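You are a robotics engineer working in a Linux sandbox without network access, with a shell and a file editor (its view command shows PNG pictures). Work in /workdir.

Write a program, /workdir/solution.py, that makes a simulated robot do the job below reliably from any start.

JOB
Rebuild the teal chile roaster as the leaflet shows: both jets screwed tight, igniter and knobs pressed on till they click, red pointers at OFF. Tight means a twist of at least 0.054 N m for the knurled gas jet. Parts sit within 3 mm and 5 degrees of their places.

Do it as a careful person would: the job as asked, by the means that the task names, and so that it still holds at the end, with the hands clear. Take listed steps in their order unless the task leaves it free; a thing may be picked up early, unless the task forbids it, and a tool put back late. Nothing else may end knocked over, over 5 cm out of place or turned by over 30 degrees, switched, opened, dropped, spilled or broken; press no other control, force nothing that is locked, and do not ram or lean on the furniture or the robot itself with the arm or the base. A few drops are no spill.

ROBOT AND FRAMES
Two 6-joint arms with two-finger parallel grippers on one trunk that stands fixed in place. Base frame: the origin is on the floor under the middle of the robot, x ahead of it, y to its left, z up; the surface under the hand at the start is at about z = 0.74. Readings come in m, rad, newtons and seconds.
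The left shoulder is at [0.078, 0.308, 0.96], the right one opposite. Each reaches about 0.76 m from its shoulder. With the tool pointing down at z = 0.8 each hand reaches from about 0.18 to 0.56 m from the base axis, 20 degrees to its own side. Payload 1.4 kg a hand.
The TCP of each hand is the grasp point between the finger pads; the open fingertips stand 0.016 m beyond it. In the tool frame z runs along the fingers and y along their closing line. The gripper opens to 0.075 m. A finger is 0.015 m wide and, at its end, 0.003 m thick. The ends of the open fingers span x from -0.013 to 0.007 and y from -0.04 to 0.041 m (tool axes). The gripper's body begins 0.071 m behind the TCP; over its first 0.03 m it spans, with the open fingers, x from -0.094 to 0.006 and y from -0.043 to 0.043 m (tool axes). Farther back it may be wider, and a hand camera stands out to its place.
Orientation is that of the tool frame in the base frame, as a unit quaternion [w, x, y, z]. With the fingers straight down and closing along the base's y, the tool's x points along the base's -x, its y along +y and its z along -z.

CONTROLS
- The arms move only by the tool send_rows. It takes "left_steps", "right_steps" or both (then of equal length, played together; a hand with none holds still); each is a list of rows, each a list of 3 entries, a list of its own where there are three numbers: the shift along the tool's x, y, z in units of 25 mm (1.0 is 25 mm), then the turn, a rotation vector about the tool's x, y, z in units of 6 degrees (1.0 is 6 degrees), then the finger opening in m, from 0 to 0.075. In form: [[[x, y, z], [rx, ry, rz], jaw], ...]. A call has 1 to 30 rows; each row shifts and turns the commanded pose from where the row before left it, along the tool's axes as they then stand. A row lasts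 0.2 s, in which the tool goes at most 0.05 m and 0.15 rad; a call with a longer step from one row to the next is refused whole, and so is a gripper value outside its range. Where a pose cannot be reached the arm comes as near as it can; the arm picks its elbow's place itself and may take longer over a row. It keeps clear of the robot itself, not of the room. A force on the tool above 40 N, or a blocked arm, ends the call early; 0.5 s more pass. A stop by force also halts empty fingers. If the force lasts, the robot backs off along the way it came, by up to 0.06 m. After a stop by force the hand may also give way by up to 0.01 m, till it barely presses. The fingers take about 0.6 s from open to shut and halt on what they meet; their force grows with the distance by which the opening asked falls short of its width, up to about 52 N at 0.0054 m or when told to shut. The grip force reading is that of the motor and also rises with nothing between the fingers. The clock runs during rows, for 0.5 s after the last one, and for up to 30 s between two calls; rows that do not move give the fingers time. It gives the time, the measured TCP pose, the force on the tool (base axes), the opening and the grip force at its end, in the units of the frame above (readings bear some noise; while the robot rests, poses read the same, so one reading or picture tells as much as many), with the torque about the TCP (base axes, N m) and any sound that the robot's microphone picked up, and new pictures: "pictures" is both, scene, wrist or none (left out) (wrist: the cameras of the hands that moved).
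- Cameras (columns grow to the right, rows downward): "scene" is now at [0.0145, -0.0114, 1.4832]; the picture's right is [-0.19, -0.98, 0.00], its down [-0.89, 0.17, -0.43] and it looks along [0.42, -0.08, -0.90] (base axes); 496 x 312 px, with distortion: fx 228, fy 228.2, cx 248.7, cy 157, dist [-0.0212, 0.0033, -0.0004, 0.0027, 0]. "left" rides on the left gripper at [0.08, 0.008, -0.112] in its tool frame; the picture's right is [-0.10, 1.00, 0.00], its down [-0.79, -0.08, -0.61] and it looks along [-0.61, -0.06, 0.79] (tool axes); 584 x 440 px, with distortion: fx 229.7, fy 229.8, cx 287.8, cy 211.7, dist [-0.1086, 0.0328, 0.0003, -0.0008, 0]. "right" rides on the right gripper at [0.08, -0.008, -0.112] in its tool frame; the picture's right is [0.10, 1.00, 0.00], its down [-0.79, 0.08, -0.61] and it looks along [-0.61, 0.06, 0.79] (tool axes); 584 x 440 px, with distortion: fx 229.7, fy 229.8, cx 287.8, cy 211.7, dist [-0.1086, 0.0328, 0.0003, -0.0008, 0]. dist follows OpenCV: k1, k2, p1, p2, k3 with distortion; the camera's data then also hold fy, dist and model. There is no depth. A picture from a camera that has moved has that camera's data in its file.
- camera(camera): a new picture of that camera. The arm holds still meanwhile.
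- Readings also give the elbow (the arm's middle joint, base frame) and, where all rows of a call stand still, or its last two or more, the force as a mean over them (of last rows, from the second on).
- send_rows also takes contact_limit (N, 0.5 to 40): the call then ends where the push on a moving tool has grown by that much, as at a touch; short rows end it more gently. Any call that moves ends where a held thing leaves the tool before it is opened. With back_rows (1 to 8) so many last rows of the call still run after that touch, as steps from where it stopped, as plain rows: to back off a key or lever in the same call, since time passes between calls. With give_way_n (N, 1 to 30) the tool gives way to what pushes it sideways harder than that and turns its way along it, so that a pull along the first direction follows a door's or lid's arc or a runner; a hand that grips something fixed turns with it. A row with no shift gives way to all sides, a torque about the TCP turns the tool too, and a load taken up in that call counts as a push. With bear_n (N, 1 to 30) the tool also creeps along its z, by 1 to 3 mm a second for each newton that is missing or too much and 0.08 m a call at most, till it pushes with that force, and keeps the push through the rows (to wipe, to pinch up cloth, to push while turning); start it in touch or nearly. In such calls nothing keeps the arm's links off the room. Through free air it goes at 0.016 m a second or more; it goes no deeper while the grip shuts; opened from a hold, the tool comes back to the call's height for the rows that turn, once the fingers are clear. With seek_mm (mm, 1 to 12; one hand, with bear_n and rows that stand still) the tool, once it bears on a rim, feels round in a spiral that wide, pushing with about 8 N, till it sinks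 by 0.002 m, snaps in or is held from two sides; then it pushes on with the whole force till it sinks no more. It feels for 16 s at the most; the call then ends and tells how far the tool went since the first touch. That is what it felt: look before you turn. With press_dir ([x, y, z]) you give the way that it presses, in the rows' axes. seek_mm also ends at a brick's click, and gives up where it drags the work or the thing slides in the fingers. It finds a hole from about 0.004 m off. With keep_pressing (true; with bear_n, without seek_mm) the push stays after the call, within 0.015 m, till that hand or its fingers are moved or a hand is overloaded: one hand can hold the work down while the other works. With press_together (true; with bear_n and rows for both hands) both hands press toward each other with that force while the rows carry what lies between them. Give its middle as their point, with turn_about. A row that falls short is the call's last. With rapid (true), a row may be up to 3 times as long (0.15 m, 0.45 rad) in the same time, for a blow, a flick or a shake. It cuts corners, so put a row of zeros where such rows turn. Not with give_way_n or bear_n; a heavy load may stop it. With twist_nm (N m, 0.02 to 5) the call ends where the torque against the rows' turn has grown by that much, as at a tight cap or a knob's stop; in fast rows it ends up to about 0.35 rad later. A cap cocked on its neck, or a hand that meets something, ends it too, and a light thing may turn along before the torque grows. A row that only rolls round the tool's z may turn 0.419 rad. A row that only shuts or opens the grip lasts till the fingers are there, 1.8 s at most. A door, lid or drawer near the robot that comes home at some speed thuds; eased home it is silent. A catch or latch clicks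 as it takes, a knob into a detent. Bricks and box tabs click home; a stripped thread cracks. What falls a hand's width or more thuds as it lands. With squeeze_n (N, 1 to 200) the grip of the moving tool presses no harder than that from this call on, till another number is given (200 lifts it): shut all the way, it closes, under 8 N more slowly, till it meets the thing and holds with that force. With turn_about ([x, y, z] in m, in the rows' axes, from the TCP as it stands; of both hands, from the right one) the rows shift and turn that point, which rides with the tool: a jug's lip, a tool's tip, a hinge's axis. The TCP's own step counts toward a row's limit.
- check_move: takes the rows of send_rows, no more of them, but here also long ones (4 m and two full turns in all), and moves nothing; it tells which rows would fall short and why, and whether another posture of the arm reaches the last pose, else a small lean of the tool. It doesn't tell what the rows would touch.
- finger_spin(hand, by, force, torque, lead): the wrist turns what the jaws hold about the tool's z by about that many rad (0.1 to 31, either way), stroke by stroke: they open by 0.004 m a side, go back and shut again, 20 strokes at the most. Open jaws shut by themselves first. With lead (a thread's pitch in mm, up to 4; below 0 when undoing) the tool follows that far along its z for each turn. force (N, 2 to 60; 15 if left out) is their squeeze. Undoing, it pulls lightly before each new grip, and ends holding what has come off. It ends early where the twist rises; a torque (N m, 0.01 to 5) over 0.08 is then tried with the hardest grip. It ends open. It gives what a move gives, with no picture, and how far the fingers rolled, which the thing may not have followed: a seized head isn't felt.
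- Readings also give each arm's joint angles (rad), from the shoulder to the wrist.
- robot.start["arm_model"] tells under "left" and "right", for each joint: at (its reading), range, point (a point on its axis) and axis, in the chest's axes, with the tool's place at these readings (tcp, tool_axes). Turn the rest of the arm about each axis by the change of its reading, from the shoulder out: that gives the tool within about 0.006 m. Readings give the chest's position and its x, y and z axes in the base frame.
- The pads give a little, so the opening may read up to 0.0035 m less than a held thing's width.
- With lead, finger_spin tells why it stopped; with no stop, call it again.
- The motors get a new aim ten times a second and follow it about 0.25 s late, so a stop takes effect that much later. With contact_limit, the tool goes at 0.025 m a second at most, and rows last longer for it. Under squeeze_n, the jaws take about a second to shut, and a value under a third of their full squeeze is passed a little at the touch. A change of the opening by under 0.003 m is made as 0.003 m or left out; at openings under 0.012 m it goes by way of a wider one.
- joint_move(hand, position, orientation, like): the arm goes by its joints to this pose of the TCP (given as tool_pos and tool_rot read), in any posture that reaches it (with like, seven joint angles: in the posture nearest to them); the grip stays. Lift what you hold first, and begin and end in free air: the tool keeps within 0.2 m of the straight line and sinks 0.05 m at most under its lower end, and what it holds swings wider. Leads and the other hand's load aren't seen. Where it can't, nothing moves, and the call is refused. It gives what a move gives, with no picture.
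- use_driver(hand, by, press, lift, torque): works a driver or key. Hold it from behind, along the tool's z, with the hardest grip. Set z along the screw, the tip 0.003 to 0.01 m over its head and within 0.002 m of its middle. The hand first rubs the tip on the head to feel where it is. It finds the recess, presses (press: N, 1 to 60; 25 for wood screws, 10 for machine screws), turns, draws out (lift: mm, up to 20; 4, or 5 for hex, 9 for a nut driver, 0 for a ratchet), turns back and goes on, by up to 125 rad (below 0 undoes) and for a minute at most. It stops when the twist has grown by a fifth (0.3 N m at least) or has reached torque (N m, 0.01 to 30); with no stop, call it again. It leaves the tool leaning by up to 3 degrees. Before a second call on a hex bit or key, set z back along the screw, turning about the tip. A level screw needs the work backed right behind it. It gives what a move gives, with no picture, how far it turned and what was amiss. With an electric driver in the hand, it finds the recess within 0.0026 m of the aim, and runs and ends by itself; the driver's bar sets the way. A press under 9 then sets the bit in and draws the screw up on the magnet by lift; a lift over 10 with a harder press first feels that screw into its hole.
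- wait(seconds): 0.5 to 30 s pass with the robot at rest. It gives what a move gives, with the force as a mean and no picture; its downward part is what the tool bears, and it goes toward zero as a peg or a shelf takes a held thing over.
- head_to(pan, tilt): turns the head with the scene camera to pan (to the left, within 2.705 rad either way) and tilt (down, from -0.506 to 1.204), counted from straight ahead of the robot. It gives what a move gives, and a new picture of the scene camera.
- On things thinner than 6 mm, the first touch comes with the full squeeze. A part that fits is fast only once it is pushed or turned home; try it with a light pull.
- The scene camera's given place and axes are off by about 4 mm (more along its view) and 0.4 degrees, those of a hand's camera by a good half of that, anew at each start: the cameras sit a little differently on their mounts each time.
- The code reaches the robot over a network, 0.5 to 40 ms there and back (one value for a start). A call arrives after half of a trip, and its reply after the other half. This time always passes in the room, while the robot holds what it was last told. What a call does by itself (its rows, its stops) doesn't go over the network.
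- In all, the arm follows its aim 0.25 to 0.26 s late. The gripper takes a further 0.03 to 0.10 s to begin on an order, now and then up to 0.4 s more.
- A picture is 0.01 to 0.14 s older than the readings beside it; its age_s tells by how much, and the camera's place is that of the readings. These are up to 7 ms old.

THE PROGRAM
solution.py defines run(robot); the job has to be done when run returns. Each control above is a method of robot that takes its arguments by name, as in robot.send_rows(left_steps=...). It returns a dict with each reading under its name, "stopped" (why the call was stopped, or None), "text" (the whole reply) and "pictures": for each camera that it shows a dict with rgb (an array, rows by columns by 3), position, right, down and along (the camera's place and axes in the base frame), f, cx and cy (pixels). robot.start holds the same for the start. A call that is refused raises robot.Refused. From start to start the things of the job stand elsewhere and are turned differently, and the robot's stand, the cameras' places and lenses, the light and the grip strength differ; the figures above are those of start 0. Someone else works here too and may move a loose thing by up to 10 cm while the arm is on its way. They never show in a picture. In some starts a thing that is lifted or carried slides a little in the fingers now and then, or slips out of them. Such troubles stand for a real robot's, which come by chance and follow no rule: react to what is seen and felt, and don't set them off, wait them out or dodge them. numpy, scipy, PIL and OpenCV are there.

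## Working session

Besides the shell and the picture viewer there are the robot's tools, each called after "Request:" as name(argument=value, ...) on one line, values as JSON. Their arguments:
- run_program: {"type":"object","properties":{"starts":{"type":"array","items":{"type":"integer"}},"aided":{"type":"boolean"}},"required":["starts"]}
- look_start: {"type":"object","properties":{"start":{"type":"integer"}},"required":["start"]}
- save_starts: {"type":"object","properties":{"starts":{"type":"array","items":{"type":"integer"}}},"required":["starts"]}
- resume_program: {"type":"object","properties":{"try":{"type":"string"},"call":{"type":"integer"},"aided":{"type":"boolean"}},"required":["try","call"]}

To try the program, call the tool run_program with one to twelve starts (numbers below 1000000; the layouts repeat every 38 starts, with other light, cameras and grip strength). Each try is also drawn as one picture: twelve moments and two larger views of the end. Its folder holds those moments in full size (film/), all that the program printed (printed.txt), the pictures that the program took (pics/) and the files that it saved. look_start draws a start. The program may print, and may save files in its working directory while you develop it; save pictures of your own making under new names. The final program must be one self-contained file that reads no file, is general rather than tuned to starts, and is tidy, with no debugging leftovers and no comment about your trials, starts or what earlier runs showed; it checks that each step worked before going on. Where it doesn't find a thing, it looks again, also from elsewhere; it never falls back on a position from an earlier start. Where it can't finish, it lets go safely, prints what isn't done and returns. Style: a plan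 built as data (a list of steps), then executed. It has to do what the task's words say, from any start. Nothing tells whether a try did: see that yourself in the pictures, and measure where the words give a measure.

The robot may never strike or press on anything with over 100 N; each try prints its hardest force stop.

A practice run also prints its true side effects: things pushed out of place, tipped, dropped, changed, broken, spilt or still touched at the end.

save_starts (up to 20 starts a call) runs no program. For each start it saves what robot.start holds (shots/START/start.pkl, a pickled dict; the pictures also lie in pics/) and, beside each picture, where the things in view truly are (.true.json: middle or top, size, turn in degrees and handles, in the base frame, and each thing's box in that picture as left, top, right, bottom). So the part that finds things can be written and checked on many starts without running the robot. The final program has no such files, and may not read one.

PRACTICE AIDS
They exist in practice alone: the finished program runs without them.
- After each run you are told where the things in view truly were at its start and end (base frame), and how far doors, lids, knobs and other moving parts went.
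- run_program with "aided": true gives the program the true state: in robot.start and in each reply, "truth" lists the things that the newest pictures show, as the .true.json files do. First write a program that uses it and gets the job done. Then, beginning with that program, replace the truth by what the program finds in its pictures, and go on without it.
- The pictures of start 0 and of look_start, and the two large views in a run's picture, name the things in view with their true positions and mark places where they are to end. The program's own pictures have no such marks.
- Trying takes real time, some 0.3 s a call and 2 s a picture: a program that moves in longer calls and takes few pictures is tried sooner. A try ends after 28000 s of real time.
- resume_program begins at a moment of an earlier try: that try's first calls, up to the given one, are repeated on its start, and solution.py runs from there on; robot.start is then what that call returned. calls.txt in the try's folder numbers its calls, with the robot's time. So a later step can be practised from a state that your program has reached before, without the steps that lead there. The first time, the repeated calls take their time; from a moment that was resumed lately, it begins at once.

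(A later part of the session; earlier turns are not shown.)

```bash
cd /workdir; ls src tools; wc -l src/*; cat src/0* src/10_geometry.py src/20_arm.py src/30_solids.py
```

```text
src:
05_dev.py
10_geometry.py
20_arm.py
30_solids.py
40_vision.py
50_roaster.py
51_hand.py
52_models.py
54_parts.py
60_calibration.py
70_arm.py
80_bench.py
82_route.py
90_plan.py

tools:
__pycache__
b32_1.pkl
b32_11.pkl
b32_12.pkl
b32_17.pkl
b32_4.pkl
b32_6.pkl
b32_7.pkl
b32_9.pkl
build.py
bundle.py
bundle2.py
core.py
d32.pkl
dev.py
dims.py
dv.py
eng.py
err1.py
err2.py
fake.py
fing.py
geo1.pkl
geo1.py
geo2.pkl
geo2.py
hier.py
mkset.py
mont.py
pr.sh
set32.pkl
sw33_1.pkl
sw33_6.pkl
sweep.py
t_det.py
t_over.py
vis.py
    4 src/05_dev.py
   83 src/10_geometry.py
   45 src/20_arm.py
  174 src/30_solids.py
  193 src/40_vision.py
   80 src/50_roaster.py
   54 src/51_hand.py
   82 src/52_models.py
  120 src/54_parts.py
   87 src/60_calibration.py
  164 src/70_arm.py
  252 src/80_bench.py
   78 src/82_route.py
   32 src/90_plan.py
 1448 total
def note(*a, **k):
    pass


import itertools
from dataclasses import dataclass
from functools import cache, cached_property

import cv2
import numpy as np
from scipy.spatial import ConvexHull
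from scipy.spatial.transform import Rotation


class Trouble(Exception):
    """A step did not work out."""


class Unseen(Trouble):
    """A thing is out of view."""


# ---------------------------------------------------------------- geometry
# Lengths are in mm, poses are 4 x 4 matrices, and a twist is a shift and a
# rotation vector in base axes, taken about the pose's own origin.

def frame(p=(0, 0, 0), w=(0, 0, 0)):
    T = np.eye(4)
    T[:3, :3] = cv2.Rodrigues(np.array(w, float))[0]
    T[:3, 3] = p
    return T


def at(x, y, z, yaw=0.0):
    return frame((x, y, z), (0, 0, np.radians(yaw)))


def inv(T):
    return np.linalg.inv(T)


def carry(T, points):
    """Points as one pose, or each of many, carries them."""
    if T.ndim > 2:
        return points @ T[..., :3, :3].swapaxes(-1, -2) + T[..., None, :3, 3]
    return np.asarray(points, float) @ T[:3, :3].T + T[:3, 3]


def twist(A, B):
    """The twist that takes pose B to pose A."""
    turn = Rotation.from_matrix(A[:3, :3] @ B[:3, :3].T).as_rotvec()
    return np.r_[A[:3, 3] - B[:3, 3], turn]


def nudge(T, d):
    out = frame(w=d[3:]) @ T
    out[..., :3, 3] = T[..., :3, 3] + d[:3]
    return out


def raised(T, height):
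    return at(0, 0, height) @ T


def yaw_of(T):
    return np.degrees(np.arctan2(T[1, 0] - T[0, 1], T[0, 0] + T[1, 1]))


def tilt_of(T):
    return np.degrees(np.arccos(np.clip(abs(T[..., 2, 2]), 0, 1)))


def wrap(angle, period=360.0):
    return (angle + period / 2) % period - period / 2


def norm(v):
    return np.linalg.norm(v, axis=-1)


def hand_pose(p, yaw=0.0, lean=0.0, side=0.0):
    """Fingers down at p, turned by yaw, their tips leaning ahead and to the left."""
    down = np.diag([-1.0, 1, -1, 1])
    return (at(*p, yaw) @ frame(w=(np.radians(side), 0, 0))
            @ frame(w=(0, -np.radians(lean), 0)) @ down)


# -------------------------------------------------------------- kinematics

SHOULDER = {"left": np.array([60.0, 300, 960]), "right": np.array([60.0, -300, 960])}
LINKS = (0.0, 20.0, 264.0, 252.2, 73.9, 0.0)    # along x, before each joint
AXES = np.eye(3)[[2, 1, 1, 1, 2, 0]]
FLANGE = frame((166.4, 0, -44), (0, np.pi / 2, 0))
LOW = np.array([-2.0, -3.0, 0.25, -1.29, -1.5, -2.05])
HIGH = np.array([2.0, 0.45, 2.7, 1.77, 1.5, 2.05])
STIFFNESS = np.array([80e3, 80e3, 80e3, 10e3, 10e3, 10e3])    # N mm / rad


def forward(side, q):
    """Tool pose and Jacobian at the joint angles q."""
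    T = frame(SHOULDER[side])
    points, axes = [], []
    for link, axis, angle in zip(LINKS, AXES, q):
        T = T @ frame((link, 0, 0), axis * angle)
        points.append(T[:3, 3])
        axes.append(T[:3, :3] @ axis)
    T = T @ FLANGE
    return T, np.vstack([np.cross(axes, T[:3, 3] - points).T, np.transpose(axes)])


def inverse(side, T, least_bend=0.0):
    """Joint angles for one pose or many.

    A pose that would stretch the elbow beyond least_bend is drawn in toward
    the shoulder at the same height."""
    x, z = T[..., :3, 0], T[..., :3, 2]
    w = T[..., :3, 3] - FLANGE[0, 3] * z + FLANGE[2, 3] * x - SHOULDER[side]
    swing = np.arctan2(w[..., 1], w[..., 0])
    out = np.stack([np.cos(swing), np.sin(swing), 0 * swing], -1)
    down = np.arctan2(-z[..., 2], (z * out).sum(-1))
    aside = np.arcsin(np.clip(np.cross(out, z)[..., 2], -1, 1))
    k = np.sin(down)[..., None] * out + np.cos(down)[..., None] * [0, 0, 1]
    roll = np.arctan2((x * np.cross(k, z)).sum(-1), -(x * k).sum(-1))
    a, b = LINKS[2:4]
    r = norm(w[..., :2]) - LINKS[1] - LINKS[4] * np.cos(down)
    h = w[..., 2] + LINKS[4] * np.sin(down)
    r = np.minimum(r, np.sqrt(np.maximum(a * a + b * b + 2 * a * b * np.cos(least_bend) - h * h, 1)))
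    bend = np.arccos(np.clip((r * r + h * h - a * a - b * b) / (2 * a * b), -1, 1))
    lift = -np.arctan2(h, r) - np.arctan2(b * np.sin(bend), a + b * np.cos(bend))
    return np.stack([swing, lift, bend, down - lift - bend, aside, roll], -1)


# ------------------------------------------------------------------ solids
# A shape is a list of tubes and convex hulls, and a body is a shape and its pose.
# Each solid gives its edges as rows of (point, tangent), points on its surface
# and in its core, its footprint, and the distance at which rays enter it.

def segment(a, b, step):
    a, b = np.array(a, float), np.array(b, float)
    count = max(1, round(norm(b - a) / step))
    share = (np.arange(count)[:, None] + 0.5) / count
    return np.hstack([a + share * (b - a), np.tile((b - a) / norm(b - a), (count, 1))])


def circle(centre, radius, step):
    count = max(8, round(2 * np.pi * radius / step))
    a = (np.arange(count) + 0.5) * 2 * np.pi / count
    c, s, zero = np.cos(a), np.sin(a), 0 * a
    return np.hstack([centre + radius * np.c_[c, s, zero], np.c_[-s, c, zero]])


def outline(corners, step):
    return np.vstack([segment(a, b, step) for a, b in zip(corners, np.roll(corners, -1, 0))])


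def carry_edges(T, edges):
    return np.hstack([carry(T, edges[:, :3]), edges[:, 3:6] @ T[:3, :3].T, edges[:, 6:]])


def shadow(points):
    return points[ConvexHull(points[:, :2]).vertices]


class Tube:
    def __init__(self, colour, outer, z0, z1, inner=0.0, pose=np.eye(4)):
        self.colour, self.outer, self.inner = colour, outer, inner
        self.z0, self.z1, self.pose, self.back = z0, z1, pose, inv(pose)

    def rims(self, step):
        return [circle((0, 0, z), r, step) for r in (self.outer, self.inner) if r
                for z in (self.z0, self.z1)]

    def points(self, step):
        return carry(self.pose, np.vstack(self.rims(step))[:, :3])

    def core(self):
        radius = (self.outer + self.inner) / 2
        heights = np.interp([0.25, 0.5, 0.75], (0, 1), (self.z0, self.z1))
        return carry(self.pose, np.vstack([circle((0, 0, z), radius, 10) for z in heights])[:, :3])

    def footprint(self, pose):
        """The outline from above, and that of the hole if there is one."""
        rims = [carry(pose @ self.pose, rim[:, :3]) for rim in self.rims(3)]
        return [shadow(np.vstack(rims[:2]))] + rims[3:]

    def edges(self, eye, step):
        eye = carry(self.back, eye)
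        edges = self.rims(step)
        if norm(eye[:2]) > self.outer:
            half = np.arccos(self.outer / norm(eye[:2]))
            for a in np.arctan2(eye[1], eye[0]) + np.array([half, -half]):
                x, y = self.outer * np.cos(a), self.outer * np.sin(a)
                edges.append(segment((x, y, self.z0), (x, y, self.z1), step))
        return carry_edges(self.pose, np.vstack(edges))

    def entry(self, eye, rays):
        o, d = carry(self.back, eye), rays @ self.back[:3, :3].T + 1e-9
        a, b = (d[:, :2] ** 2).sum(1), d[:, :2] @ o[:2]

        def within(radius):
            half = np.sqrt(np.maximum(b * b - a * (o[:2] @ o[:2] - radius ** 2), 0))
            return (-b - half) / a, (-b + half) / a

        t0, t1 = (self.z0 - o[2]) / d[:, 2], (self.z1 - o[2]) / d[:, 2]
        enter, leave = within(self.outer)
        enter = np.maximum(enter, np.minimum(t0, t1))
        leave = np.minimum(leave, np.maximum(t0, t1))
        bore_in, bore_out = within(self.inner)
        enter = np.where((enter > bore_in) & (enter < bore_out), bore_out, enter)
        return np.where((enter < leave) & (enter > 0), enter, np.inf)


class Hull:
    def __init__(self, colour, corners):
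        self.colour = colour
        hull = ConvexHull(corners)
        self.planes = np.unique(hull.equations.round(6), axis=0)
        self.creases = [hull.points[np.delete(face, k)]
                        for i, face in enumerate(hull.simplices)
                        for k, j in enumerate(hull.neighbors[i])
                        if i < j and hull.equations[i, :3] @ hull.equations[j, :3] < 0.999]
        self.corners = hull.points[hull.vertices]

    def points(self, step):
        lines = [segment(a, b, step)[:, :3] for a, b in itertools.combinations(self.corners, 2)
                 if (self.planes @ np.r_[(a + b) / 2, 1]).max() > -0.01]
        points = np.vstack([self.corners, *lines])
        _, kept = np.unique((points / step).round(), axis=0, return_index=True)
        return np.vstack([self.corners, points[kept]])

    def core(self):
        middle = self.corners.mean(0)
        points = self.points(np.ptp(self.corners, axis=0).max() / 4) - middle
        return np.vstack([middle + 0.4 * points[::2], middle + 0.85 * points])

    def footprint(self, pose):
        return [shadow(carry(pose, self.corners))]

    def edges(self, eye, step):
        return np.vstack([segment(a, b, step) for a, b in self.creases])

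    def entry(self, eye, rays):
        rate = rays @ self.planes[:, :3].T + 1e-12
        t = -(self.planes[:, :3] @ eye + self.planes[:, 3]) / rate
        enter = np.where(rate < 0, t, -np.inf).max(1)
        leave = np.where(rate > 0, t, np.inf).min(1)
        return np.where((enter < leave) & (enter > 0), enter, np.inf)


def box(colour, xs, ys, zs, pose=np.eye(4)):
    return Hull(colour, carry(pose, list(itertools.product(xs, ys, zs))))


def points_on(shape, step):
    return np.vstack([solid.points(step) for solid in shape])


def cast(bodies, eye, rays):
    """Distance and colour of what each ray meets first among these bodies."""
    depth, colour = np.full(len(rays), np.inf), np.full(len(rays), NOTHING)
    for shape, pose in bodies:
        origin, local = carry(inv(pose), eye), rays @ pose[:3, :3]
        for solid in shape:
            t = solid.entry(origin, local)
            colour[t < depth] = solid.colour
            depth = np.minimum(depth, t)
    return depth, colour


def paint(image, outlines, value, corner, step=1.0):
    """Fill a footprint in an image whose rows run along x and columns along y."""
    cells = [((points[:, :2] - corner) / step * 16)[:, ::-1].round().astype(np.int32)
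             for points in outlines]
    return cv2.fillPoly(image, cells, value, shift=4)


TABLE = 740.0


class Relief:
    """The height of everything known, on a grid of one mm."""

    CORNER, SIZE = np.array([0, -800]), np.array([1000, 1600])

    def __init__(self, bodies):
        self.maps = {0: np.full(self.SIZE, TABLE, np.float32)}
        layers = [(carry(pose, solid.points(30))[:, 2].max(), solid.footprint(pose))
                  for shape, pose in bodies for solid in shape]
        for top, outlines in sorted(layers, key=lambda layer: layer[0]):
            paint(self.maps[0], outlines, max(TABLE, top), self.CORNER)

    def height(self, points, margin=0):
        """The greatest height within a margin around each point."""
        if margin not in self.maps:
            kernel = cv2.getStructuringElement(cv2.MORPH_ELLIPSE if margin < 10 else cv2.MORPH_RECT,
                                               (2 * margin + 1,) * 2)
            self.maps[margin] = cv2.dilate(self.maps[0], kernel)
        cells = np.clip(points[..., :2] - self.CORNER + 0.5, 0, self.SIZE - 1).astype(int)
        return self.maps[margin][cells[..., 0], cells[..., 1]]

    def clearance(self, poses, points, margin):
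        """By how much the points stay above everything, at one pose or at each of many."""
        points = carry(poses, points)
        return (points[..., 2] - self.height(points, margin)).min(-1)
```

```bash
cd /workdir; cat src/40_vision.py src/50_roaster.py src/51_hand.py src/52_models.py
```

```text
# ------------------------------------------------------------------ vision

# Colours of solids. Where two meet, the edge is told by the first of them.
RED, BRASS, WHITE, BLACK, METAL, TEAL, WOOD, FINGER, NOTHING = range(9)
TABLE_GREEN = np.array([106, 128, 110], np.float32)


def ramp(x, low, high):
    return np.clip((x - low) / (high - low), 0, 1)


def camera_pose(picture):
    T = frame(1000 * np.array(picture["position"]))
    axes = np.transpose([picture["right"], picture["down"], picture["along"]])
    T[:3, :3] = Rotation.from_matrix(axes).as_matrix()
    return T


class Shot:
    """A picture, its camera's pose, and the known bodies that may hide things in it."""

    def __init__(self, picture, pose, bodies=()):
        self.rgb, self.pose, self.bodies = picture["rgb"], pose, list(bodies)
        self.focal = np.array([picture["f"], picture.get("fy", picture["f"])])
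        self.centre = np.array([picture["cx"], picture["cy"]])
        self.dist = np.array(picture.get("dist", np.zeros(5)), float)
        self.bands, self.likeness = colour_maps(self.rgb)
        self.landmarks = []    # those that were made out in it

    @property
    def eye(self):
        return self.pose[:3, 3]

    def project(self, points):
        Y = (np.asarray(points, float) - self.eye) @ self.pose[:3, :3]
        depth = np.maximum(Y[..., 2], 0.3 * norm(Y))
        x, y = Y[..., 0] / depth, Y[..., 1] / depth
        r2 = x * x + y * y
        k1, k2, p1, p2, k3 = self.dist
        gain = 1 + r2 * (k1 + r2 * (k2 + r2 * k3))
        u = x * gain + 2 * p1 * x * y + p2 * (r2 + 2 * x * x)
        v = y * gain + 2 * p2 * x * y + p1 * (r2 + 2 * y * y)
        return np.stack([u, v], -1) * self.focal + self.centre

    def rays(self, pixels):
        flat = ((np.asarray(pixels, float) - self.centre) / self.focal).reshape(-1, 1, 2)
        flat = cv2.undistortPoints(flat, np.eye(3), self.dist)[:, 0]
        rays = np.c_[flat, np.ones(len(flat))] @ self.pose[:3, :3].T
        return rays / norm(rays)[:, None]

    def inside(self, pixels, border=3):
        size = np.array(self.rgb.shape[1::-1])
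        return ((pixels >= border) & (pixels < size - border)).all(-1)

    def sample(self, image, pixels):
        """Values of an image at a two-dimensional array of pixel positions."""
        return np.concatenate([cv2.remap(image, np.float32(pixels[k:k + 30000]), None, cv2.INTER_LINEAR,
                                         borderMode=cv2.BORDER_REPLICATE)
                               for k in range(0, len(pixels), 30000)])

    def sees(self, points, shape, pose=None, slack=1.0):
        """Which points on a shape lie in the picture, unhidden. Given its pose, it hides some itself."""
        bodies = [body for body in self.bodies if body[0] is not shape]
        bodies += [] if pose is None else [(shape, pose)]
        rays = points - self.eye
        depth, _ = cast(bodies, self.eye, rays / norm(rays)[:, None])
        return self.inside(self.project(points)) & (depth > norm(rays) - slack)

    @cached_property
    def unhidden(self):
        """An image that is 1 where the hand is out of the way."""
        pixels = np.mgrid[2:self.rgb.shape[1]:4, 2:self.rgb.shape[0]:4].T
        _, colour = cast(self.bodies[:1], self.eye, self.rays(pixels))
        free = cv2.erode(np.float32(colour != FINGER).reshape(pixels.shape[:2]), np.ones((3, 3)))
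        return cv2.resize(free, self.rgb.shape[1::-1])

    def blank(self, bodies):
        """Take the colours of known bodies out, so that nothing else is found in them."""
        for shape, pose in bodies:
            for solid in shape:
                rim = cv2.convexHull(np.int32(self.project(carry(pose, solid.points(10))).round()))
                cv2.fillConvexPoly(self.likeness[solid.colour], rim, 0)
                cv2.polylines(self.likeness[solid.colour], [rim], True, 0, 4)

    def likeness_at(self, colour, points):
        """How like a colour a two-dimensional array of points looks, and which are in view."""
        pixels = self.project(points)
        seen = self.sample(self.unhidden, pixels) * self.inside(pixels)
        return self.sample(self.likeness[colour], pixels) * seen, seen


def colour_maps(rgb):
    """For each colour, a band in which it stands out and each pixel's likeness to it."""
    rgb = cv2.GaussianBlur(rgb.astype(np.float32), (0, 0), 0.7)
    r, g, b = cv2.split(rgb)
    table = rgb[(g > 1.1 * r) & (g < 1.5 * r) & (g > 1.02 * b)]
    r, g, b = cv2.split(rgb * TABLE_GREEN / np.median([*table[::20], *[TABLE_GREEN] * 50], 0))
    level = (r + g + b) / 3 + 12
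    red, yellow = (r - g) / level, (r + 0.5 * g - 1.5 * b) / (1.5 * level)
    teal, light, pale = (g + b - 2 * r) / (2 * level), np.log(level / 127), np.log((b + 12) / 122)
    tint = np.hypot(2 * red, yellow)
    bands = {RED: red / 2, BRASS: yellow, WHITE: pale, BLACK: -light, METAL: -tint,
             TEAL: teal, WOOD: red}
    grey = ramp(red, -0.125, -0.07) * ramp(tint, 0.42, 0.28)
    likeness = {RED: ramp(red, 0.3, 0.6), BRASS: ramp(yellow, 0.52, 0.68),
                WHITE: grey * ramp(light, -0.5, -0.1), BLACK: grey * ramp(light, -0.3, -0.6),
                METAL: grey * ramp(light, -0.9, -0.5), TEAL: ramp(teal, 0.35, 0.55),
                WOOD: ramp(red, 0.03, 0.12)}
    return np.dstack([bands[colour] for colour in range(FINGER)]), likeness


def edge_normals(shot, edges):
    """Pixel positions of edge points, and unit vectors toward the edges' left."""
    pixels = shot.project(edges[:, :3])
    along = shot.project(edges[:, :3] + 0.1 * edges[:, 3:6]) - pixels
    along /= norm(along)[:, None] + 1e-12
    return pixels, np.c_[along[:, 1], -along[:, 0]]


def edge_profiles(shot, image, pixels, normals, reach):
    """The image across each edge point, in half pixels, smoothed along the edge."""
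    steps = np.arange(-reach - 2, reach + 2.01, 0.5)
    across = pixels[:, None] + steps[:, None] * normals[:, None]
    along = 0.8 * np.c_[-normals[:, 1], normals[:, 0]][:, None]
    return sum(shot.sample(image, across + k * along) for k in (-1, 0, 1)) / 3


def best_peaks(response, reach):
    """Offset in pixels and weight of the best peak near the middle of each row."""
    steps = 0.5 * (np.arange(response.shape[1]) - (response.shape[1] - 1) / 2)
    middle = response[:, 1:-1]
    peaks = (middle >= response[:, :-2]) & (middle > response[:, 2:])
    merit = np.where(peaks, middle * np.exp(-(steps[1:-1] / reach) ** 2), 0)
    rows, best = np.arange(len(response)), merit.argmax(1) + 1
    before, peak, after = (response[rows, best + k] for k in (-1, 0, 1))
    found = merit.max(1) > 0
    offset = steps[best] + 0.25 * (before - after) / np.minimum(before - 2 * peak + after, -1e-9)
    return np.where(found, offset, 0), np.where(found, ramp(peak, 0, 0.15) ** 2, 0)


@dataclass
class Fit:
    pose: np.ndarray
    score: float           # the share of the model's edges that were found in place
    count: int             # how many of its edge points were in view
    information: np.ndarray


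def fit_edges(shot, model, pose, spread, reaches):
    """Move a model until its edges lie on the picture's.

    spread is the covariance of the first guess, and reaches are the distances
    in pixels over which edges are looked for, round by round."""
    guess, prior = pose, inv(spread)
    for reach in reaches:
        try:
            points, pixels, normals, offset, weight = model.measure(shot, pose, reach)
        except Unseen:
            return Fit(guess, 0.0, 0, 0 * prior)
        shifts = np.stack([((shot.project(points + 0.1 * e) - pixels) * normals).sum(1) / 0.1
                           for e in np.eye(3)], 1)
        J = np.hstack([shifts, np.cross(points - pose[:3, 3], shifts)])
        step, pull = np.zeros(6), prior @ twist(pose, guess)
        for k in range(6):
            scale = max(0.6, 0.6 * reach * 0.7 ** k)
            robust = weight / (1 + ((offset - J @ step) / scale) ** 2) ** 2
            information = J.T @ (J * robust[:, None])
            step = np.linalg.solve(information + prior, J.T @ (robust * offset) - pull)
        pose = nudge(pose, step)
    score = weight[abs(offset - J @ step) < 1].sum() / max(1, len(weight))
    return Fit(pose, score, len(weight), information)


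def spread(shift, height, tilt, turn):
    """Covariance of a pose from its deviations in mm and degrees."""
    return np.diag(np.r_[shift, shift, height, np.radians([tilt, tilt, turn])] ** 2)


def grid(centre, reach, step):
    """Points at height zero, in rows along x and columns along y."""
    xs, ys = (np.arange(-r, r + 1e-6, s) for r, s in np.broadcast(np.broadcast_to(reach, 2), step))
    return np.dstack(np.meshgrid(centre[0] + xs, centre[1] + ys, 0.0, indexing="ij"))


def best_apart(places, scores, apart, count):
    """Indices of the best scores whose places lie apart from each other."""
    scores, chosen = scores.copy(), []
    while len(chosen) < count and scores.max() > -np.inf:
        chosen.append(scores.argmax())
        scores[norm(places - places[chosen[-1]]) < apart] = -np.inf
    return chosen


# ------------------------------------------------------------- the roaster
# Its frame: origin in the middle of the burner on the top face, x toward the
# back, y to the left of someone who stands at the knobs.

STUDS = [(0.0, 22.3), (0.0, -22.3)]
SOCKET = (-75.1, 0.0)
STEMS = [(-139.8, 56.0), (-139.8, -56.0)]
SLOT_ANGLES = (45, 135, 225, 315)


class Roaster:
    name, level = "roaster", 800.0
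    body = [box(TEAL, (-175, 110), (-125, 125), (-54, -1)),
            box(METAL, (-99, 104), (-118, 118), (-2, -0.7))]
    fittings = ([Tube(METAL, 45, 0, 6.6, 40.2), Tube(METAL, 9.4, 0, 8.7, pose=at(*SOCKET, 0))]
                + [Tube(BRASS, 3, 0, 9, pose=at(*p, 0)) for p in STUDS]
                + [Tube(BRASS, 3, 0, 17, pose=at(*p, 0)) for p in STEMS]
                + [box(METAL, (86, 117), (-7.5, 7.5), (0, 16.3), at(0, 0, 0, a))
                   for a in SLOT_ANGLES])
    shape = body + fittings

    def __init__(self):
        """Rows of point, tangent, band, order (1 a step, 2 a line) and sign."""
        def oblong(x0, x1, half, z, step):
            return outline(np.array([(x0, -half, z), (x1, -half, z),
                                     (x1, half, z), (x0, half, z)]), step)

        plain, dark, paint = (BLACK, 1, 0), (BLACK, 1, 1), (BLACK, 2, -1)
        marks = [(oblong(-99.2, 104.3, 118.1, -0.7, 6), (TEAL, 1, -1)),
                 (circle((0, 0, 6.6), 45.1, 6), plain), (circle((0, 0, 6.6), 40.2, 5), plain),
                 (circle((*SOCKET, 8.7), 2.8, 2), dark), (circle((*SOCKET, 8.7), 9.4, 4), plain)]
        marks += [(carry_edges(at(0, 0, 0, a), oblong(89.6, 113.7, 3.75, 16.3, 3)), dark)
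                  for a in SLOT_ANGLES]
        strokes = [(-2.1, 37.6, 7.1, 37.6), (-2.1, 31, 7.1, 31), (-2.1, 26, 7.1, 26),
                   (2.5, 35.8, 2.5, 32.8), (-0.6, -25.5, 5.2, -25.5), (-0.6, -26.5, -0.6, -30.5),
                   (27.9, 0.6, 34.3, 0.6), (34.3, -0.4, 34.3, -3.9),
                   (27.9, -6.4, 34.3, -6.4), (34.3, -7.4, 34.3, -10.9)]
        lettering = np.vstack([segment((a, b, 0), (c, d, 0), 2.5) for a, b, c, d in strokes]
                              + [circle((2.3, -35, 0), 2.9, 3), circle((31.1, 7.1, 0), 3.2, 3)])
        for stem in STEMS:
            marks += [(circle((*stem, 0.3), 6.9, 3), (BRASS, 1, 1)),
                      (carry_edges(at(*stem, 0), lettering), paint)]
        self.edges = np.vstack([np.c_[rows, np.tile(kind, (len(rows), 1))] for rows, kind in marks])

    def measure(self, shot, pose, reach):
        edges = carry_edges(pose, self.edges)
        edges = edges[shot.sees(edges[:, :3], self.shape, pose, slack=3)]
        if len(edges) < 10:
            raise Unseen("the roaster is out of view")
        pixels, normals = edge_normals(shot, edges)
        band, order, sign = edges[:, 6].astype(int), edges[:, 7:8], edges[:, 8:9]
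        profile = edge_profiles(shot, shot.bands, pixels, normals, reach)
        profile = profile[np.arange(len(edges)), :, band]
        response = np.where(order == 1, profile[:, 5:-1] - profile[:, 1:-5],
                            profile[:, 3:-3] - (profile[:, 6:] + profile[:, :-6]) / 2)
        response = np.where(sign == 0, abs(response), response * sign)
        return edges[:, :3], pixels, normals, *best_peaks(response, reach)

    def candidates(self, shot, guess, reach, step, turns, count):
        """The poses around a guess at which the teal in the picture fits best."""
        offsets, poses, scores = grid((0, 0), reach, step).reshape(-1, 3), [], []
        for turn in turns:
            pose = guess @ at(0, 0, 0, turn)
            points = carry(pose, grid((-32, 0), (216, 180), 12).reshape(-1, 3))
            points = points[shot.sees(points, self.shape, pose, slack=40)]
            if len(points) == 0:
                raise Unseen("the roaster is out of view")
            rays = (points - shot.eye) / norm(points - shot.eye)[:, None]
            depth, colour = cast([(self.body, pose)], shot.eye, rays)
            points[colour != NOTHING] = (shot.eye + rays * depth[:, None])[colour != NOTHING]
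            teal, _ = shot.likeness_at(TEAL, points + offsets[:, None])
            scores.append(teal @ np.where(colour == TEAL, 1.0, -0.7) / max(1, (colour == TEAL).sum()))
            poses += [frame(offset) @ pose for offset in offsets]
        scores, poses = np.concatenate(scores), np.array(poses)
        return poses[best_apart(poses[:, :3, 3], scores, 2 * step, count)]


ROASTER = Roaster()


# ------------------------------------------------------------- the gripper

FINGER_FACES = ([(6.5, 16), (-3, 15.5), (-12, 7), (-18, 0), (-34, -20), (6.5, -20)],    # x, z
                [(6.5, -20), (-34, -20), (-60, -40), (-100, -57), (-100, -66), (7, -66)])
HAND_BODY = [box(FINGER, (-100, 7), (-45, 45), (-101, -66)),
             box(FINGER, (-76, -12), (-32, 32), (-200, -101))]
CAMERA_BODY = box(FINGER, (62, 93), (-26, 26), (-138, -100))
PADS = at(1.5, 0, 12.5)    # where the fingertips hold small things


def finger_part(face, opening):
    corners = np.array([(x, opening / 2 + y, z) for x, z in face
                        for y in (0, np.interp(-z, (-16, 20, 66), (2.5, 11, 24)))])
    return [Hull(FINGER, corners * (1, sign, 1)) for sign in (1, -1)]


@cache
def hand_shape(opening):
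    """The gripper in the tool frame, without its camera."""
    return [solid for face in FINGER_FACES for solid in finger_part(face, opening)] + HAND_BODY


@cache
def hand_points(opening):
    """Points on the two fingertips, and on the rest of the hand."""
    shape = hand_shape(opening)
    return points_on(shape[:2], 5), points_on(shape[2:] + [CAMERA_BODY], 18)


def pinch(point, yaw, lean=0.0):
    """The hand pose whose fingertips straddle an upright line and just reach down to a point."""
    rise = 3.5 * np.cos(np.radians(lean)) + 5 * abs(np.sin(np.radians(lean)))
    return hand_pose(np.add(point, (0, 0, rise)), yaw, lean) @ inv(PADS)


class Fingers:
    """The outline of both fingers as their own camera sees it."""

    RIM = np.array([(-34, 0, -25), (-25.1, 0, -12), (-17.8, 0, 0), (-11.6, 0, 7), (-7.2, 0, 12),
                    (-2.9, 0, 15), (4.2, 0.9, 16), (6.2, 2.2, 16), (5, 3.7, 14), (5, 4.8, 8),
                    (5, 6.2, 0), (5, 8.6, -12), (5, 12.2, -20), (5, 16.3, -30), (5, 20.6, -40)])

    def __init__(self, opening):
        rims = [(self.RIM + (0, opening / 2, 0)) * (1, sign, 1) for sign in (1, -1)]
        self.edges = np.vstack([segment(a, b, 2.5) for rim in rims for a, b in zip(rim, rim[1:])])

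    def measure(self, shot, pose, reach):
        edges = carry_edges(pose, self.edges)
        pixels, normals = edge_normals(shot, edges)
        profile = edge_profiles(shot, np.exp(-shot.bands[..., BLACK] / 2), pixels, normals, reach)
        response = 2 * abs(profile[:, 5:-1] - profile[:, 1:-5]) / profile.mean(1, keepdims=True)
        return edges[:, :3], pixels, normals, *best_peaks(response, reach)


# ------------------------------------------------- finding things in pictures

class Model:
    """A shape to look for. Its first solid is the one that tells most."""

    def __init__(self, name, shape):
        self.name, self.shape = name, shape
        self.cores = {}
        for colour in dict.fromkeys(solid.colour for solid in shape):
            points = np.vstack([solid.core() for solid in shape if solid.colour == colour])
            self.cores[colour] = np.random.default_rng(0).permutation(points)[:60]

    def measure(self, shot, pose, reach):
        """Points on the outline, and how far and how clearly the picture shows it beside them."""
        eye, own = carry(inv(pose), shot.eye), [(self.shape, pose)]
        step = 2.5 * norm(eye) / shot.focal[0]
        edges = carry_edges(pose, np.vstack([solid.edges(eye, step) for solid in self.shape]))
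        edges = edges[shot.sees(edges[:, :3], self.shape, pose, slack=0.2)]
        if len(edges) < 6:
            raise Unseen(f"the {self.name} is out of view")
        pixels, normals = edge_normals(shot, edges)
        left, right = (cast(own, shot.eye, shot.rays(pixels + k * normals))[1] for k in (1, -1))
        profile = edge_profiles(shot, shot.bands, pixels, normals, reach)
        rise = profile[:, 5:-1] - profile[:, 1:-5]
        band = np.minimum(left, right) % FINGER
        response = np.sign(right - left)[:, None] * rise[np.arange(len(edges)), :, band]
        response += 0.3 * abs(rise[..., BLACK])
        keep = left != right
        if keep.sum() < 6:
            raise Unseen(f"the {self.name} is hidden")
        return edges[keep, :3], pixels[keep], normals[keep], *best_peaks(response[keep], reach)

    def halo(self, attitude):
        """Points around the first solid, where its colour should have ended."""
        points = carry(attitude, self.shape[0].points(5))
        middle, height = (points.min(0) + points.max(0)) / 2, np.ptp(points[:, 2])
        rim = (shadow(points) - middle) * (1, 1, 0)
        rim = outline(rim, norm(rim).max() / 3)[:, :3]
        return middle + rim * (1.1 + (3 + 0.3 * height) / norm(rim))[:, None]

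    def likeness(self, shot, attitude, places=np.zeros((1, 3))):
        """How well the colours in a picture suit this attitude at each of many places."""
        def share(colour, points):
            like, seen = shot.likeness_at(colour, places[:, None] + points)
            return like.sum(1) / np.maximum(seen.sum(1), 0.6 * len(points))

        first, *others = (share(colour, carry(attitude, points))
                          for colour, points in self.cores.items())
        return first + 0.3 * sum(others) - share(self.shape[0].colour, self.halo(attitude))

    def guesses(self, shot, attitudes, places, count):
        """The likeliest poses among these attitudes at these places."""
        colour, poses, scores = self.shape[0].colour, [], []
        for attitude in attitudes:
            probes = places[:, None] + carry(attitude, self.cores[colour][:8])
            likely = places[shot.likeness_at(colour, probes)[0].mean(1) > 0.25]
            if len(likely):
                scores.append(self.likeness(shot, attitude, likely))
                poses.append(attitude + np.pad(likely[..., None], ((0, 0), (0, 1), (3, 0))))
        if not poses:
            return []
        scores, poses = np.concatenate(scores), np.concatenate(poses)
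        apart = 4 + 0.15 * np.ptp(self.cores[colour], axis=0).max()
        return [poses[k] for k in best_apart(poses[:, :3, 3], scores, apart, count) if scores[k] > 0.4]


class Landmark(Model):
    """A wooden thing that lies on the table and helps to calibrate the arms."""

    level = TABLE

    def candidates(self, shot, guess, reach, step, turns, count):
        places = grid(guess[:2, 3], reach, step).reshape(-1, 3) + (0, 0, TABLE)
        return self.guesses(shot, [at(0, 0, 0, yaw_of(guess) + a) for a in turns], places, count)


BOARD = Landmark("board", [box(WOOD, (-150, 150), (-137.5, 137.5), (0, 6))])
STAND = Landmark("stand", [box(WOOD, (-42.5, 42.5), (-135, 135), (0, 22))])
# Other people's things lie to the left of the board: low ones first, then tall ones.
KEEP_OUT = [box(WOOD, (-190, 250), (141, 400), (0, 45)), box(WOOD, (-190, 250), (177, 400), (0, 195))]
```

```bash
cd /workdir; cat src/54_parts.py src/60_calibration.py
```

```text
# --------------------------------------------------------------- the parts
# A part's frame has its origin under its middle, as it sits on the roaster.

ROUND = 15    # a round part is taken to look the same after every turn of so many degrees
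ALONG_X = frame(w=(0, np.pi / 2, 0))
LEANS = range(-20, 56, 5)


@dataclass(eq=False)
class Grip:
    poses: np.ndarray    # of the hand, in the part's frame
    width: float
    opening: int
    squeeze: int = 200


def pinches(point, yaws=(0,), leans=LEANS):
    return np.array([pinch(point, yaw, lean) for yaw in yaws for lean in leans])


def plate(corners):
    """A black piece that stands in the x-z plane."""
    return Hull(BLACK, [(x, y, z) for x, z in corners for y in (-3.65, 3.65)])


def lying(radius, middle):
    return at(-middle, 0, radius) @ ALONG_X


def headings(rest, period, step):
    """The distinct attitudes of a part that rests so and, upright, has this symmetry."""
    return [at(0, 0, 0, yaw) @ rest for yaw in range(0, period if abs(rest[2, 2]) > 0.9 else 360, step)]


@dataclass(eq=False)
class Kind(Model):
    name: str
    shape: list
    grips: list
    lift: float                 # so far above its seat, it is clear of it
    count: int = 1
    weight: float = 0.0         # N
    symmetry: int = ROUND
    play: float = 2.0           # so far off its seat, it still goes in
    enough: float = 1.2         # how much outline and colour together prove it to be there
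    rests: tuple = (np.eye(4),)    # the ways in which it lies on flat ground
    homes: tuple = ()           # its places in the stand
    spare_turns: tuple = ()     # turns at which a seat can hold it between two grasps

    def __post_init__(self):
        super().__init__(self.name, self.shape)
        self.turns = np.array([at(0, 0, 0, yaw) for yaw in range(0, 360, self.symmetry)])
        self.surface = points_on(self.shape, 6)

    def best_turn(self, shot, pose):
        """The pose turned about the part's own axis, if that suits the picture's colours better."""
        if self.symmetry == ROUND:
            return pose
        yaws = range(0, self.symmetry, 5)
        merits = [self.likeness(shot, pose @ at(0, 0, 0, yaw))[0] + 0.02 * (yaw == 0) for yaw in yaws]
        return pose @ at(0, 0, 0, yaws[np.argmax(merits)])

    def in_view(self, shot, pose):
        return (norm(pose[:3, 3] - shot.eye) < 420
                and shot.sees(carry(pose, self.surface), self.shape).mean() > 0.62)


@dataclass(eq=False)
class Part:
    kind: Kind
    pose: np.ndarray


JET = Kind(
    "gas jet", [Tube(BRASS, 7.3, 0, 10), Tube(BRASS, 2.5, 10, 15)],
    [Grip(pinches((0, 0, 3.5)), 13.7, 25, 25)], lift=9, count=2, play=1.5,
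    homes=[at(x, 110, 22) for x in (-23, 23)])
IGNITER = Kind(
    "igniter", [Tube(WHITE, 6, 9, 29.8), Tube(WHITE, 3.5, 29.8, 32), Tube(BRASS, 2.7, 0, 9)],
    [Grip(pinches((0, 0, 14), leans=range(-90, 91, 5)), 10.6, 26, 40)], lift=11, play=1.5,
    rests=[np.eye(4), lying(6, 19)], homes=[at(0, 60, 13)])
BURNER = Kind(
    "burner body", [Tube(METAL, 56, 18, 24), Tube(METAL, 49.4, 0, 18), Tube(METAL, 35, 24, 28, 31),
                    Tube(METAL, 14.5, 24, 37), Tube(METAL, 9.5, 37, 43),
                    *(Tube(BLACK, 3.1, 24, 24.3, pose=at(0, y, 0)) for y in (22, -22))],
    [Grip(pinches((0, 0, 26), range(0, 180, 10)), 28.6, 44),
     Grip(pinches((0, 0, 38.5), range(0, 180, 10), range(60, 80, 4)), 18.5, 36)], lift=20, weight=2.3, symmetry=180)
LARGE_RING = Kind(
    "large flame ring", [Tube(BRASS, 56, 0, 13.3, 37.2)],
    [Grip(pinches((0, 46.6, 5.5), (0, 180)), 19.2, 34)], lift=10, weight=4.0)
LARGE_COVER = Kind(
    "large flame cover", [Tube(BLACK, 60, 8.5, 12, 30), Tube(BLACK, 35, 0, 8.5, 32)],
    [Grip(pinches((0, 45, 3), (0, 180)), 30.2, 44)], lift=10, weight=2.5)
SMALL_RING = Kind(
    "small flame ring", [Tube(BRASS, 18.5, 0, 13.5, 10.5)],
    [Grip(pinches((0, 0, 4)), 35.8, 46)], lift=12, weight=0.8)
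SMALL_COVER = Kind(
    "small flame cover", [Tube(BLACK, 22, 6.7, 11.6), Tube(BLACK, 9.5, 0, 6.7)],
    [Grip(pinches((0, 0, 3)), 42.6, 56)], lift=11, weight=0.8)
SUPPORT = Kind(
    "pan support", [plate([(-11.5, 0), (11.5, 0), (11.5, 69.5), (-11.5, 69.5)]),
                    plate([(11.5, 48), (20.5, 58), (20.5, 69.5), (11.5, 69.5)]),
                    plate([(20.5, 58), (50, 64), (50, 69.5), (20.5, 69.5)]),
                    plate([(-11.5, 69.5), (-4, 69.5), (-4, 77), (-11.5, 77)])],
    [Grip(pinches((0, 0, 50), (0, 180), range(-30, 46, 5)), 7.6, 24)], lift=20, count=4, weight=0.6,
    symmetry=360, play=1.0, rests=[], homes=[at(0, y, 6) for y in (11, -29, -69, -109)],
    spare_turns=(0, 180))
KNOB = Kind(
    "gas knob", [Tube(WHITE, 19.8, 0, 13.5), box(WHITE, (-17.7, 17.7), (-5.5, 5.5), (13.5, 27.5)),
                 box(RED, (2.5, 15.5), (-1.5, 1.5), (27.5, 27.8))],
    [Grip(pinches((0, 0, 4), range(0, 360, 15)), 38.6, 54), Grip(pinches((0, 0, 16), (0, 180)), 10.9, 28)],
    lift=18, count=2, weight=0.3, symmetry=360)
SCREEN = Kind(
    "roasting screen", [Tube(METAL, 100, 0, 7, 93), Tube(WOOD, 9.3, 112, 171, pose=at(0, 0, 26) @ ALONG_X)],
    [Grip(np.array([hand_pose((123, 0, 26), yaw, lean, side) @ at(0, 0, -6) for yaw in (0, 180)
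                    for lean in range(-10, 31, 10) for side in range(-45, 46, 9)]), 19.0, 44)],
    lift=14, weight=2.3, symmetry=360, enough=1.6, spare_turns=(90, 180, 270))
KINDS = (SCREEN, LARGE_COVER, LARGE_RING, BURNER, SUPPORT, SMALL_COVER, KNOB, SMALL_RING, IGNITER, JET)


# ------------------------------------------------------------- calibration

LANDMARKS = (ROASTER, BOARD, STAND)


class Calibration:
    """A Kalman filter over the errors of both arms' readings and the landmarks' places.

    An arm's errors are joint offsets, a shift of its base, a shift and a turn of
    its tool, and a local rest that fades as the arm moves on."""

    LOCAL = np.r_[0.9, 0.9, 0.9, np.radians([0.4, 0.4, 0.2])]
    ARM = np.r_[np.radians([0.5, 0.5, 0.7, 3.5, 2.2, 2.8]), 4, 4, 5, 2, 2, 4, [0.007] * 3, LOCAL]
    STATES = dict(zip(("left", "right", *LANDMARKS), np.split(np.arange(51), (21, 42, 45, 48))))

    def __init__(self):
        self.state, self.covariance, self.last_q = np.zeros(51), np.zeros((51, 51)), {}
        for side in SHOULDER:
            # In the usual working posture, the base's shift makes up for the offsets.
            factors = np.eye(21)
            factors[6:9, :6] = -forward(side, np.array([0, -0.9, 1.2, 1.27, 0, 0]))[1][:3]
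            factors *= self.ARM
            self.covariance[np.ix_(*[self.STATES[side]] * 2)] = factors @ factors.T

    def place(self, landmark):
        x, y, yaw = self.state[self.STATES[landmark]]
        return at(x, y, landmark.level, np.degrees(yaw))

    def put(self, landmark, pose, shift, turn):
        """Start again from this pose of a landmark, good to so many mm and degrees."""
        states = self.STATES[landmark]
        self.state[states] = *pose[:2, 3], np.radians(yaw_of(pose))
        self.covariance[states, :] = self.covariance[:, states] = 0
        self.doubt(landmark, shift, turn)

    def doubt(self, landmark, shift, turn):
        states = self.STATES[landmark]
        self.covariance[states, states] += np.array([shift, shift, np.radians(turn)]) ** 2

    def errors(self, side):
        offsets, shift, tool, local = np.split(self.state[self.STATES[side]], (6, 9, 15))
        return offsets, frame(tool[:3], tool[3:]), local + np.r_[shift, 0, 0, 0]

    def pose(self, side, q):
        """Where the hand truly is at these readings of the joints."""
        offsets, tool, rest = self.errors(side)
        return nudge(forward(side, q + offsets)[0] @ tool, rest)

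    def angles(self, side, poses, least_bend):
        offsets, tool, rest = self.errors(side)
        return inverse(side, nudge(poses, -rest) @ inv(tool), least_bend) - offsets

    def moved_to(self, side, q):
        """Let the local error fade. A nearly straight arm's readings count for little."""
        keep = np.exp(-norm(q - self.last_q.get(side, q + 9)) / 0.5)
        local = self.STATES[side][-6:]
        self.state[local] *= keep
        self.covariance[local, :] *= keep
        self.covariance[:, local] *= keep
        size = self.LOCAL * (1 + np.array([8, 8, 8, 2, 2, 2]) * ramp(q[2], 0.85, 0.25) ** 2)
        self.covariance[local, local] += (1 - keep ** 2) * size ** 2
        self.last_q[side] = q

    def sensitivity(self, side, q, point, landmark=None):
        """How the twist by which a thing at this point seems off depends on the state."""
        T, J = forward(side, q + self.errors(side)[0])
        lever = np.eye(6)
        lever[:3, 3:] = np.cross(np.eye(3), point - T[:3, 3]).T
        H = np.zeros((6, 51))
        H[:, self.STATES[side]] = -lever @ np.hstack(
            [J, np.eye(6, 3), np.kron(np.eye(2), T[:3, :3]), np.eye(6)])
        if landmark:
            H[[0, 1, 5], self.STATES[landmark]] = 1
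        return H

    def spread(self, H):
        return H @ self.covariance @ H.T + spread(0.3, 0.3, 0.1, 0.1)

    def update(self, H, seen, information):
        """Take in the twist by which a landmark seemed off its expected pose."""
        noise = inv(information + 1e-3 * inv(self.spread(H))) + spread(0.1, 0.1, 0.03, 0.03)
        gain = self.covariance @ H.T @ inv(H @ self.covariance @ H.T + noise)
        self.state += gain @ seen
        self.covariance -= gain @ H @ self.covariance
        self.covariance = (self.covariance + self.covariance.T) / 2
```

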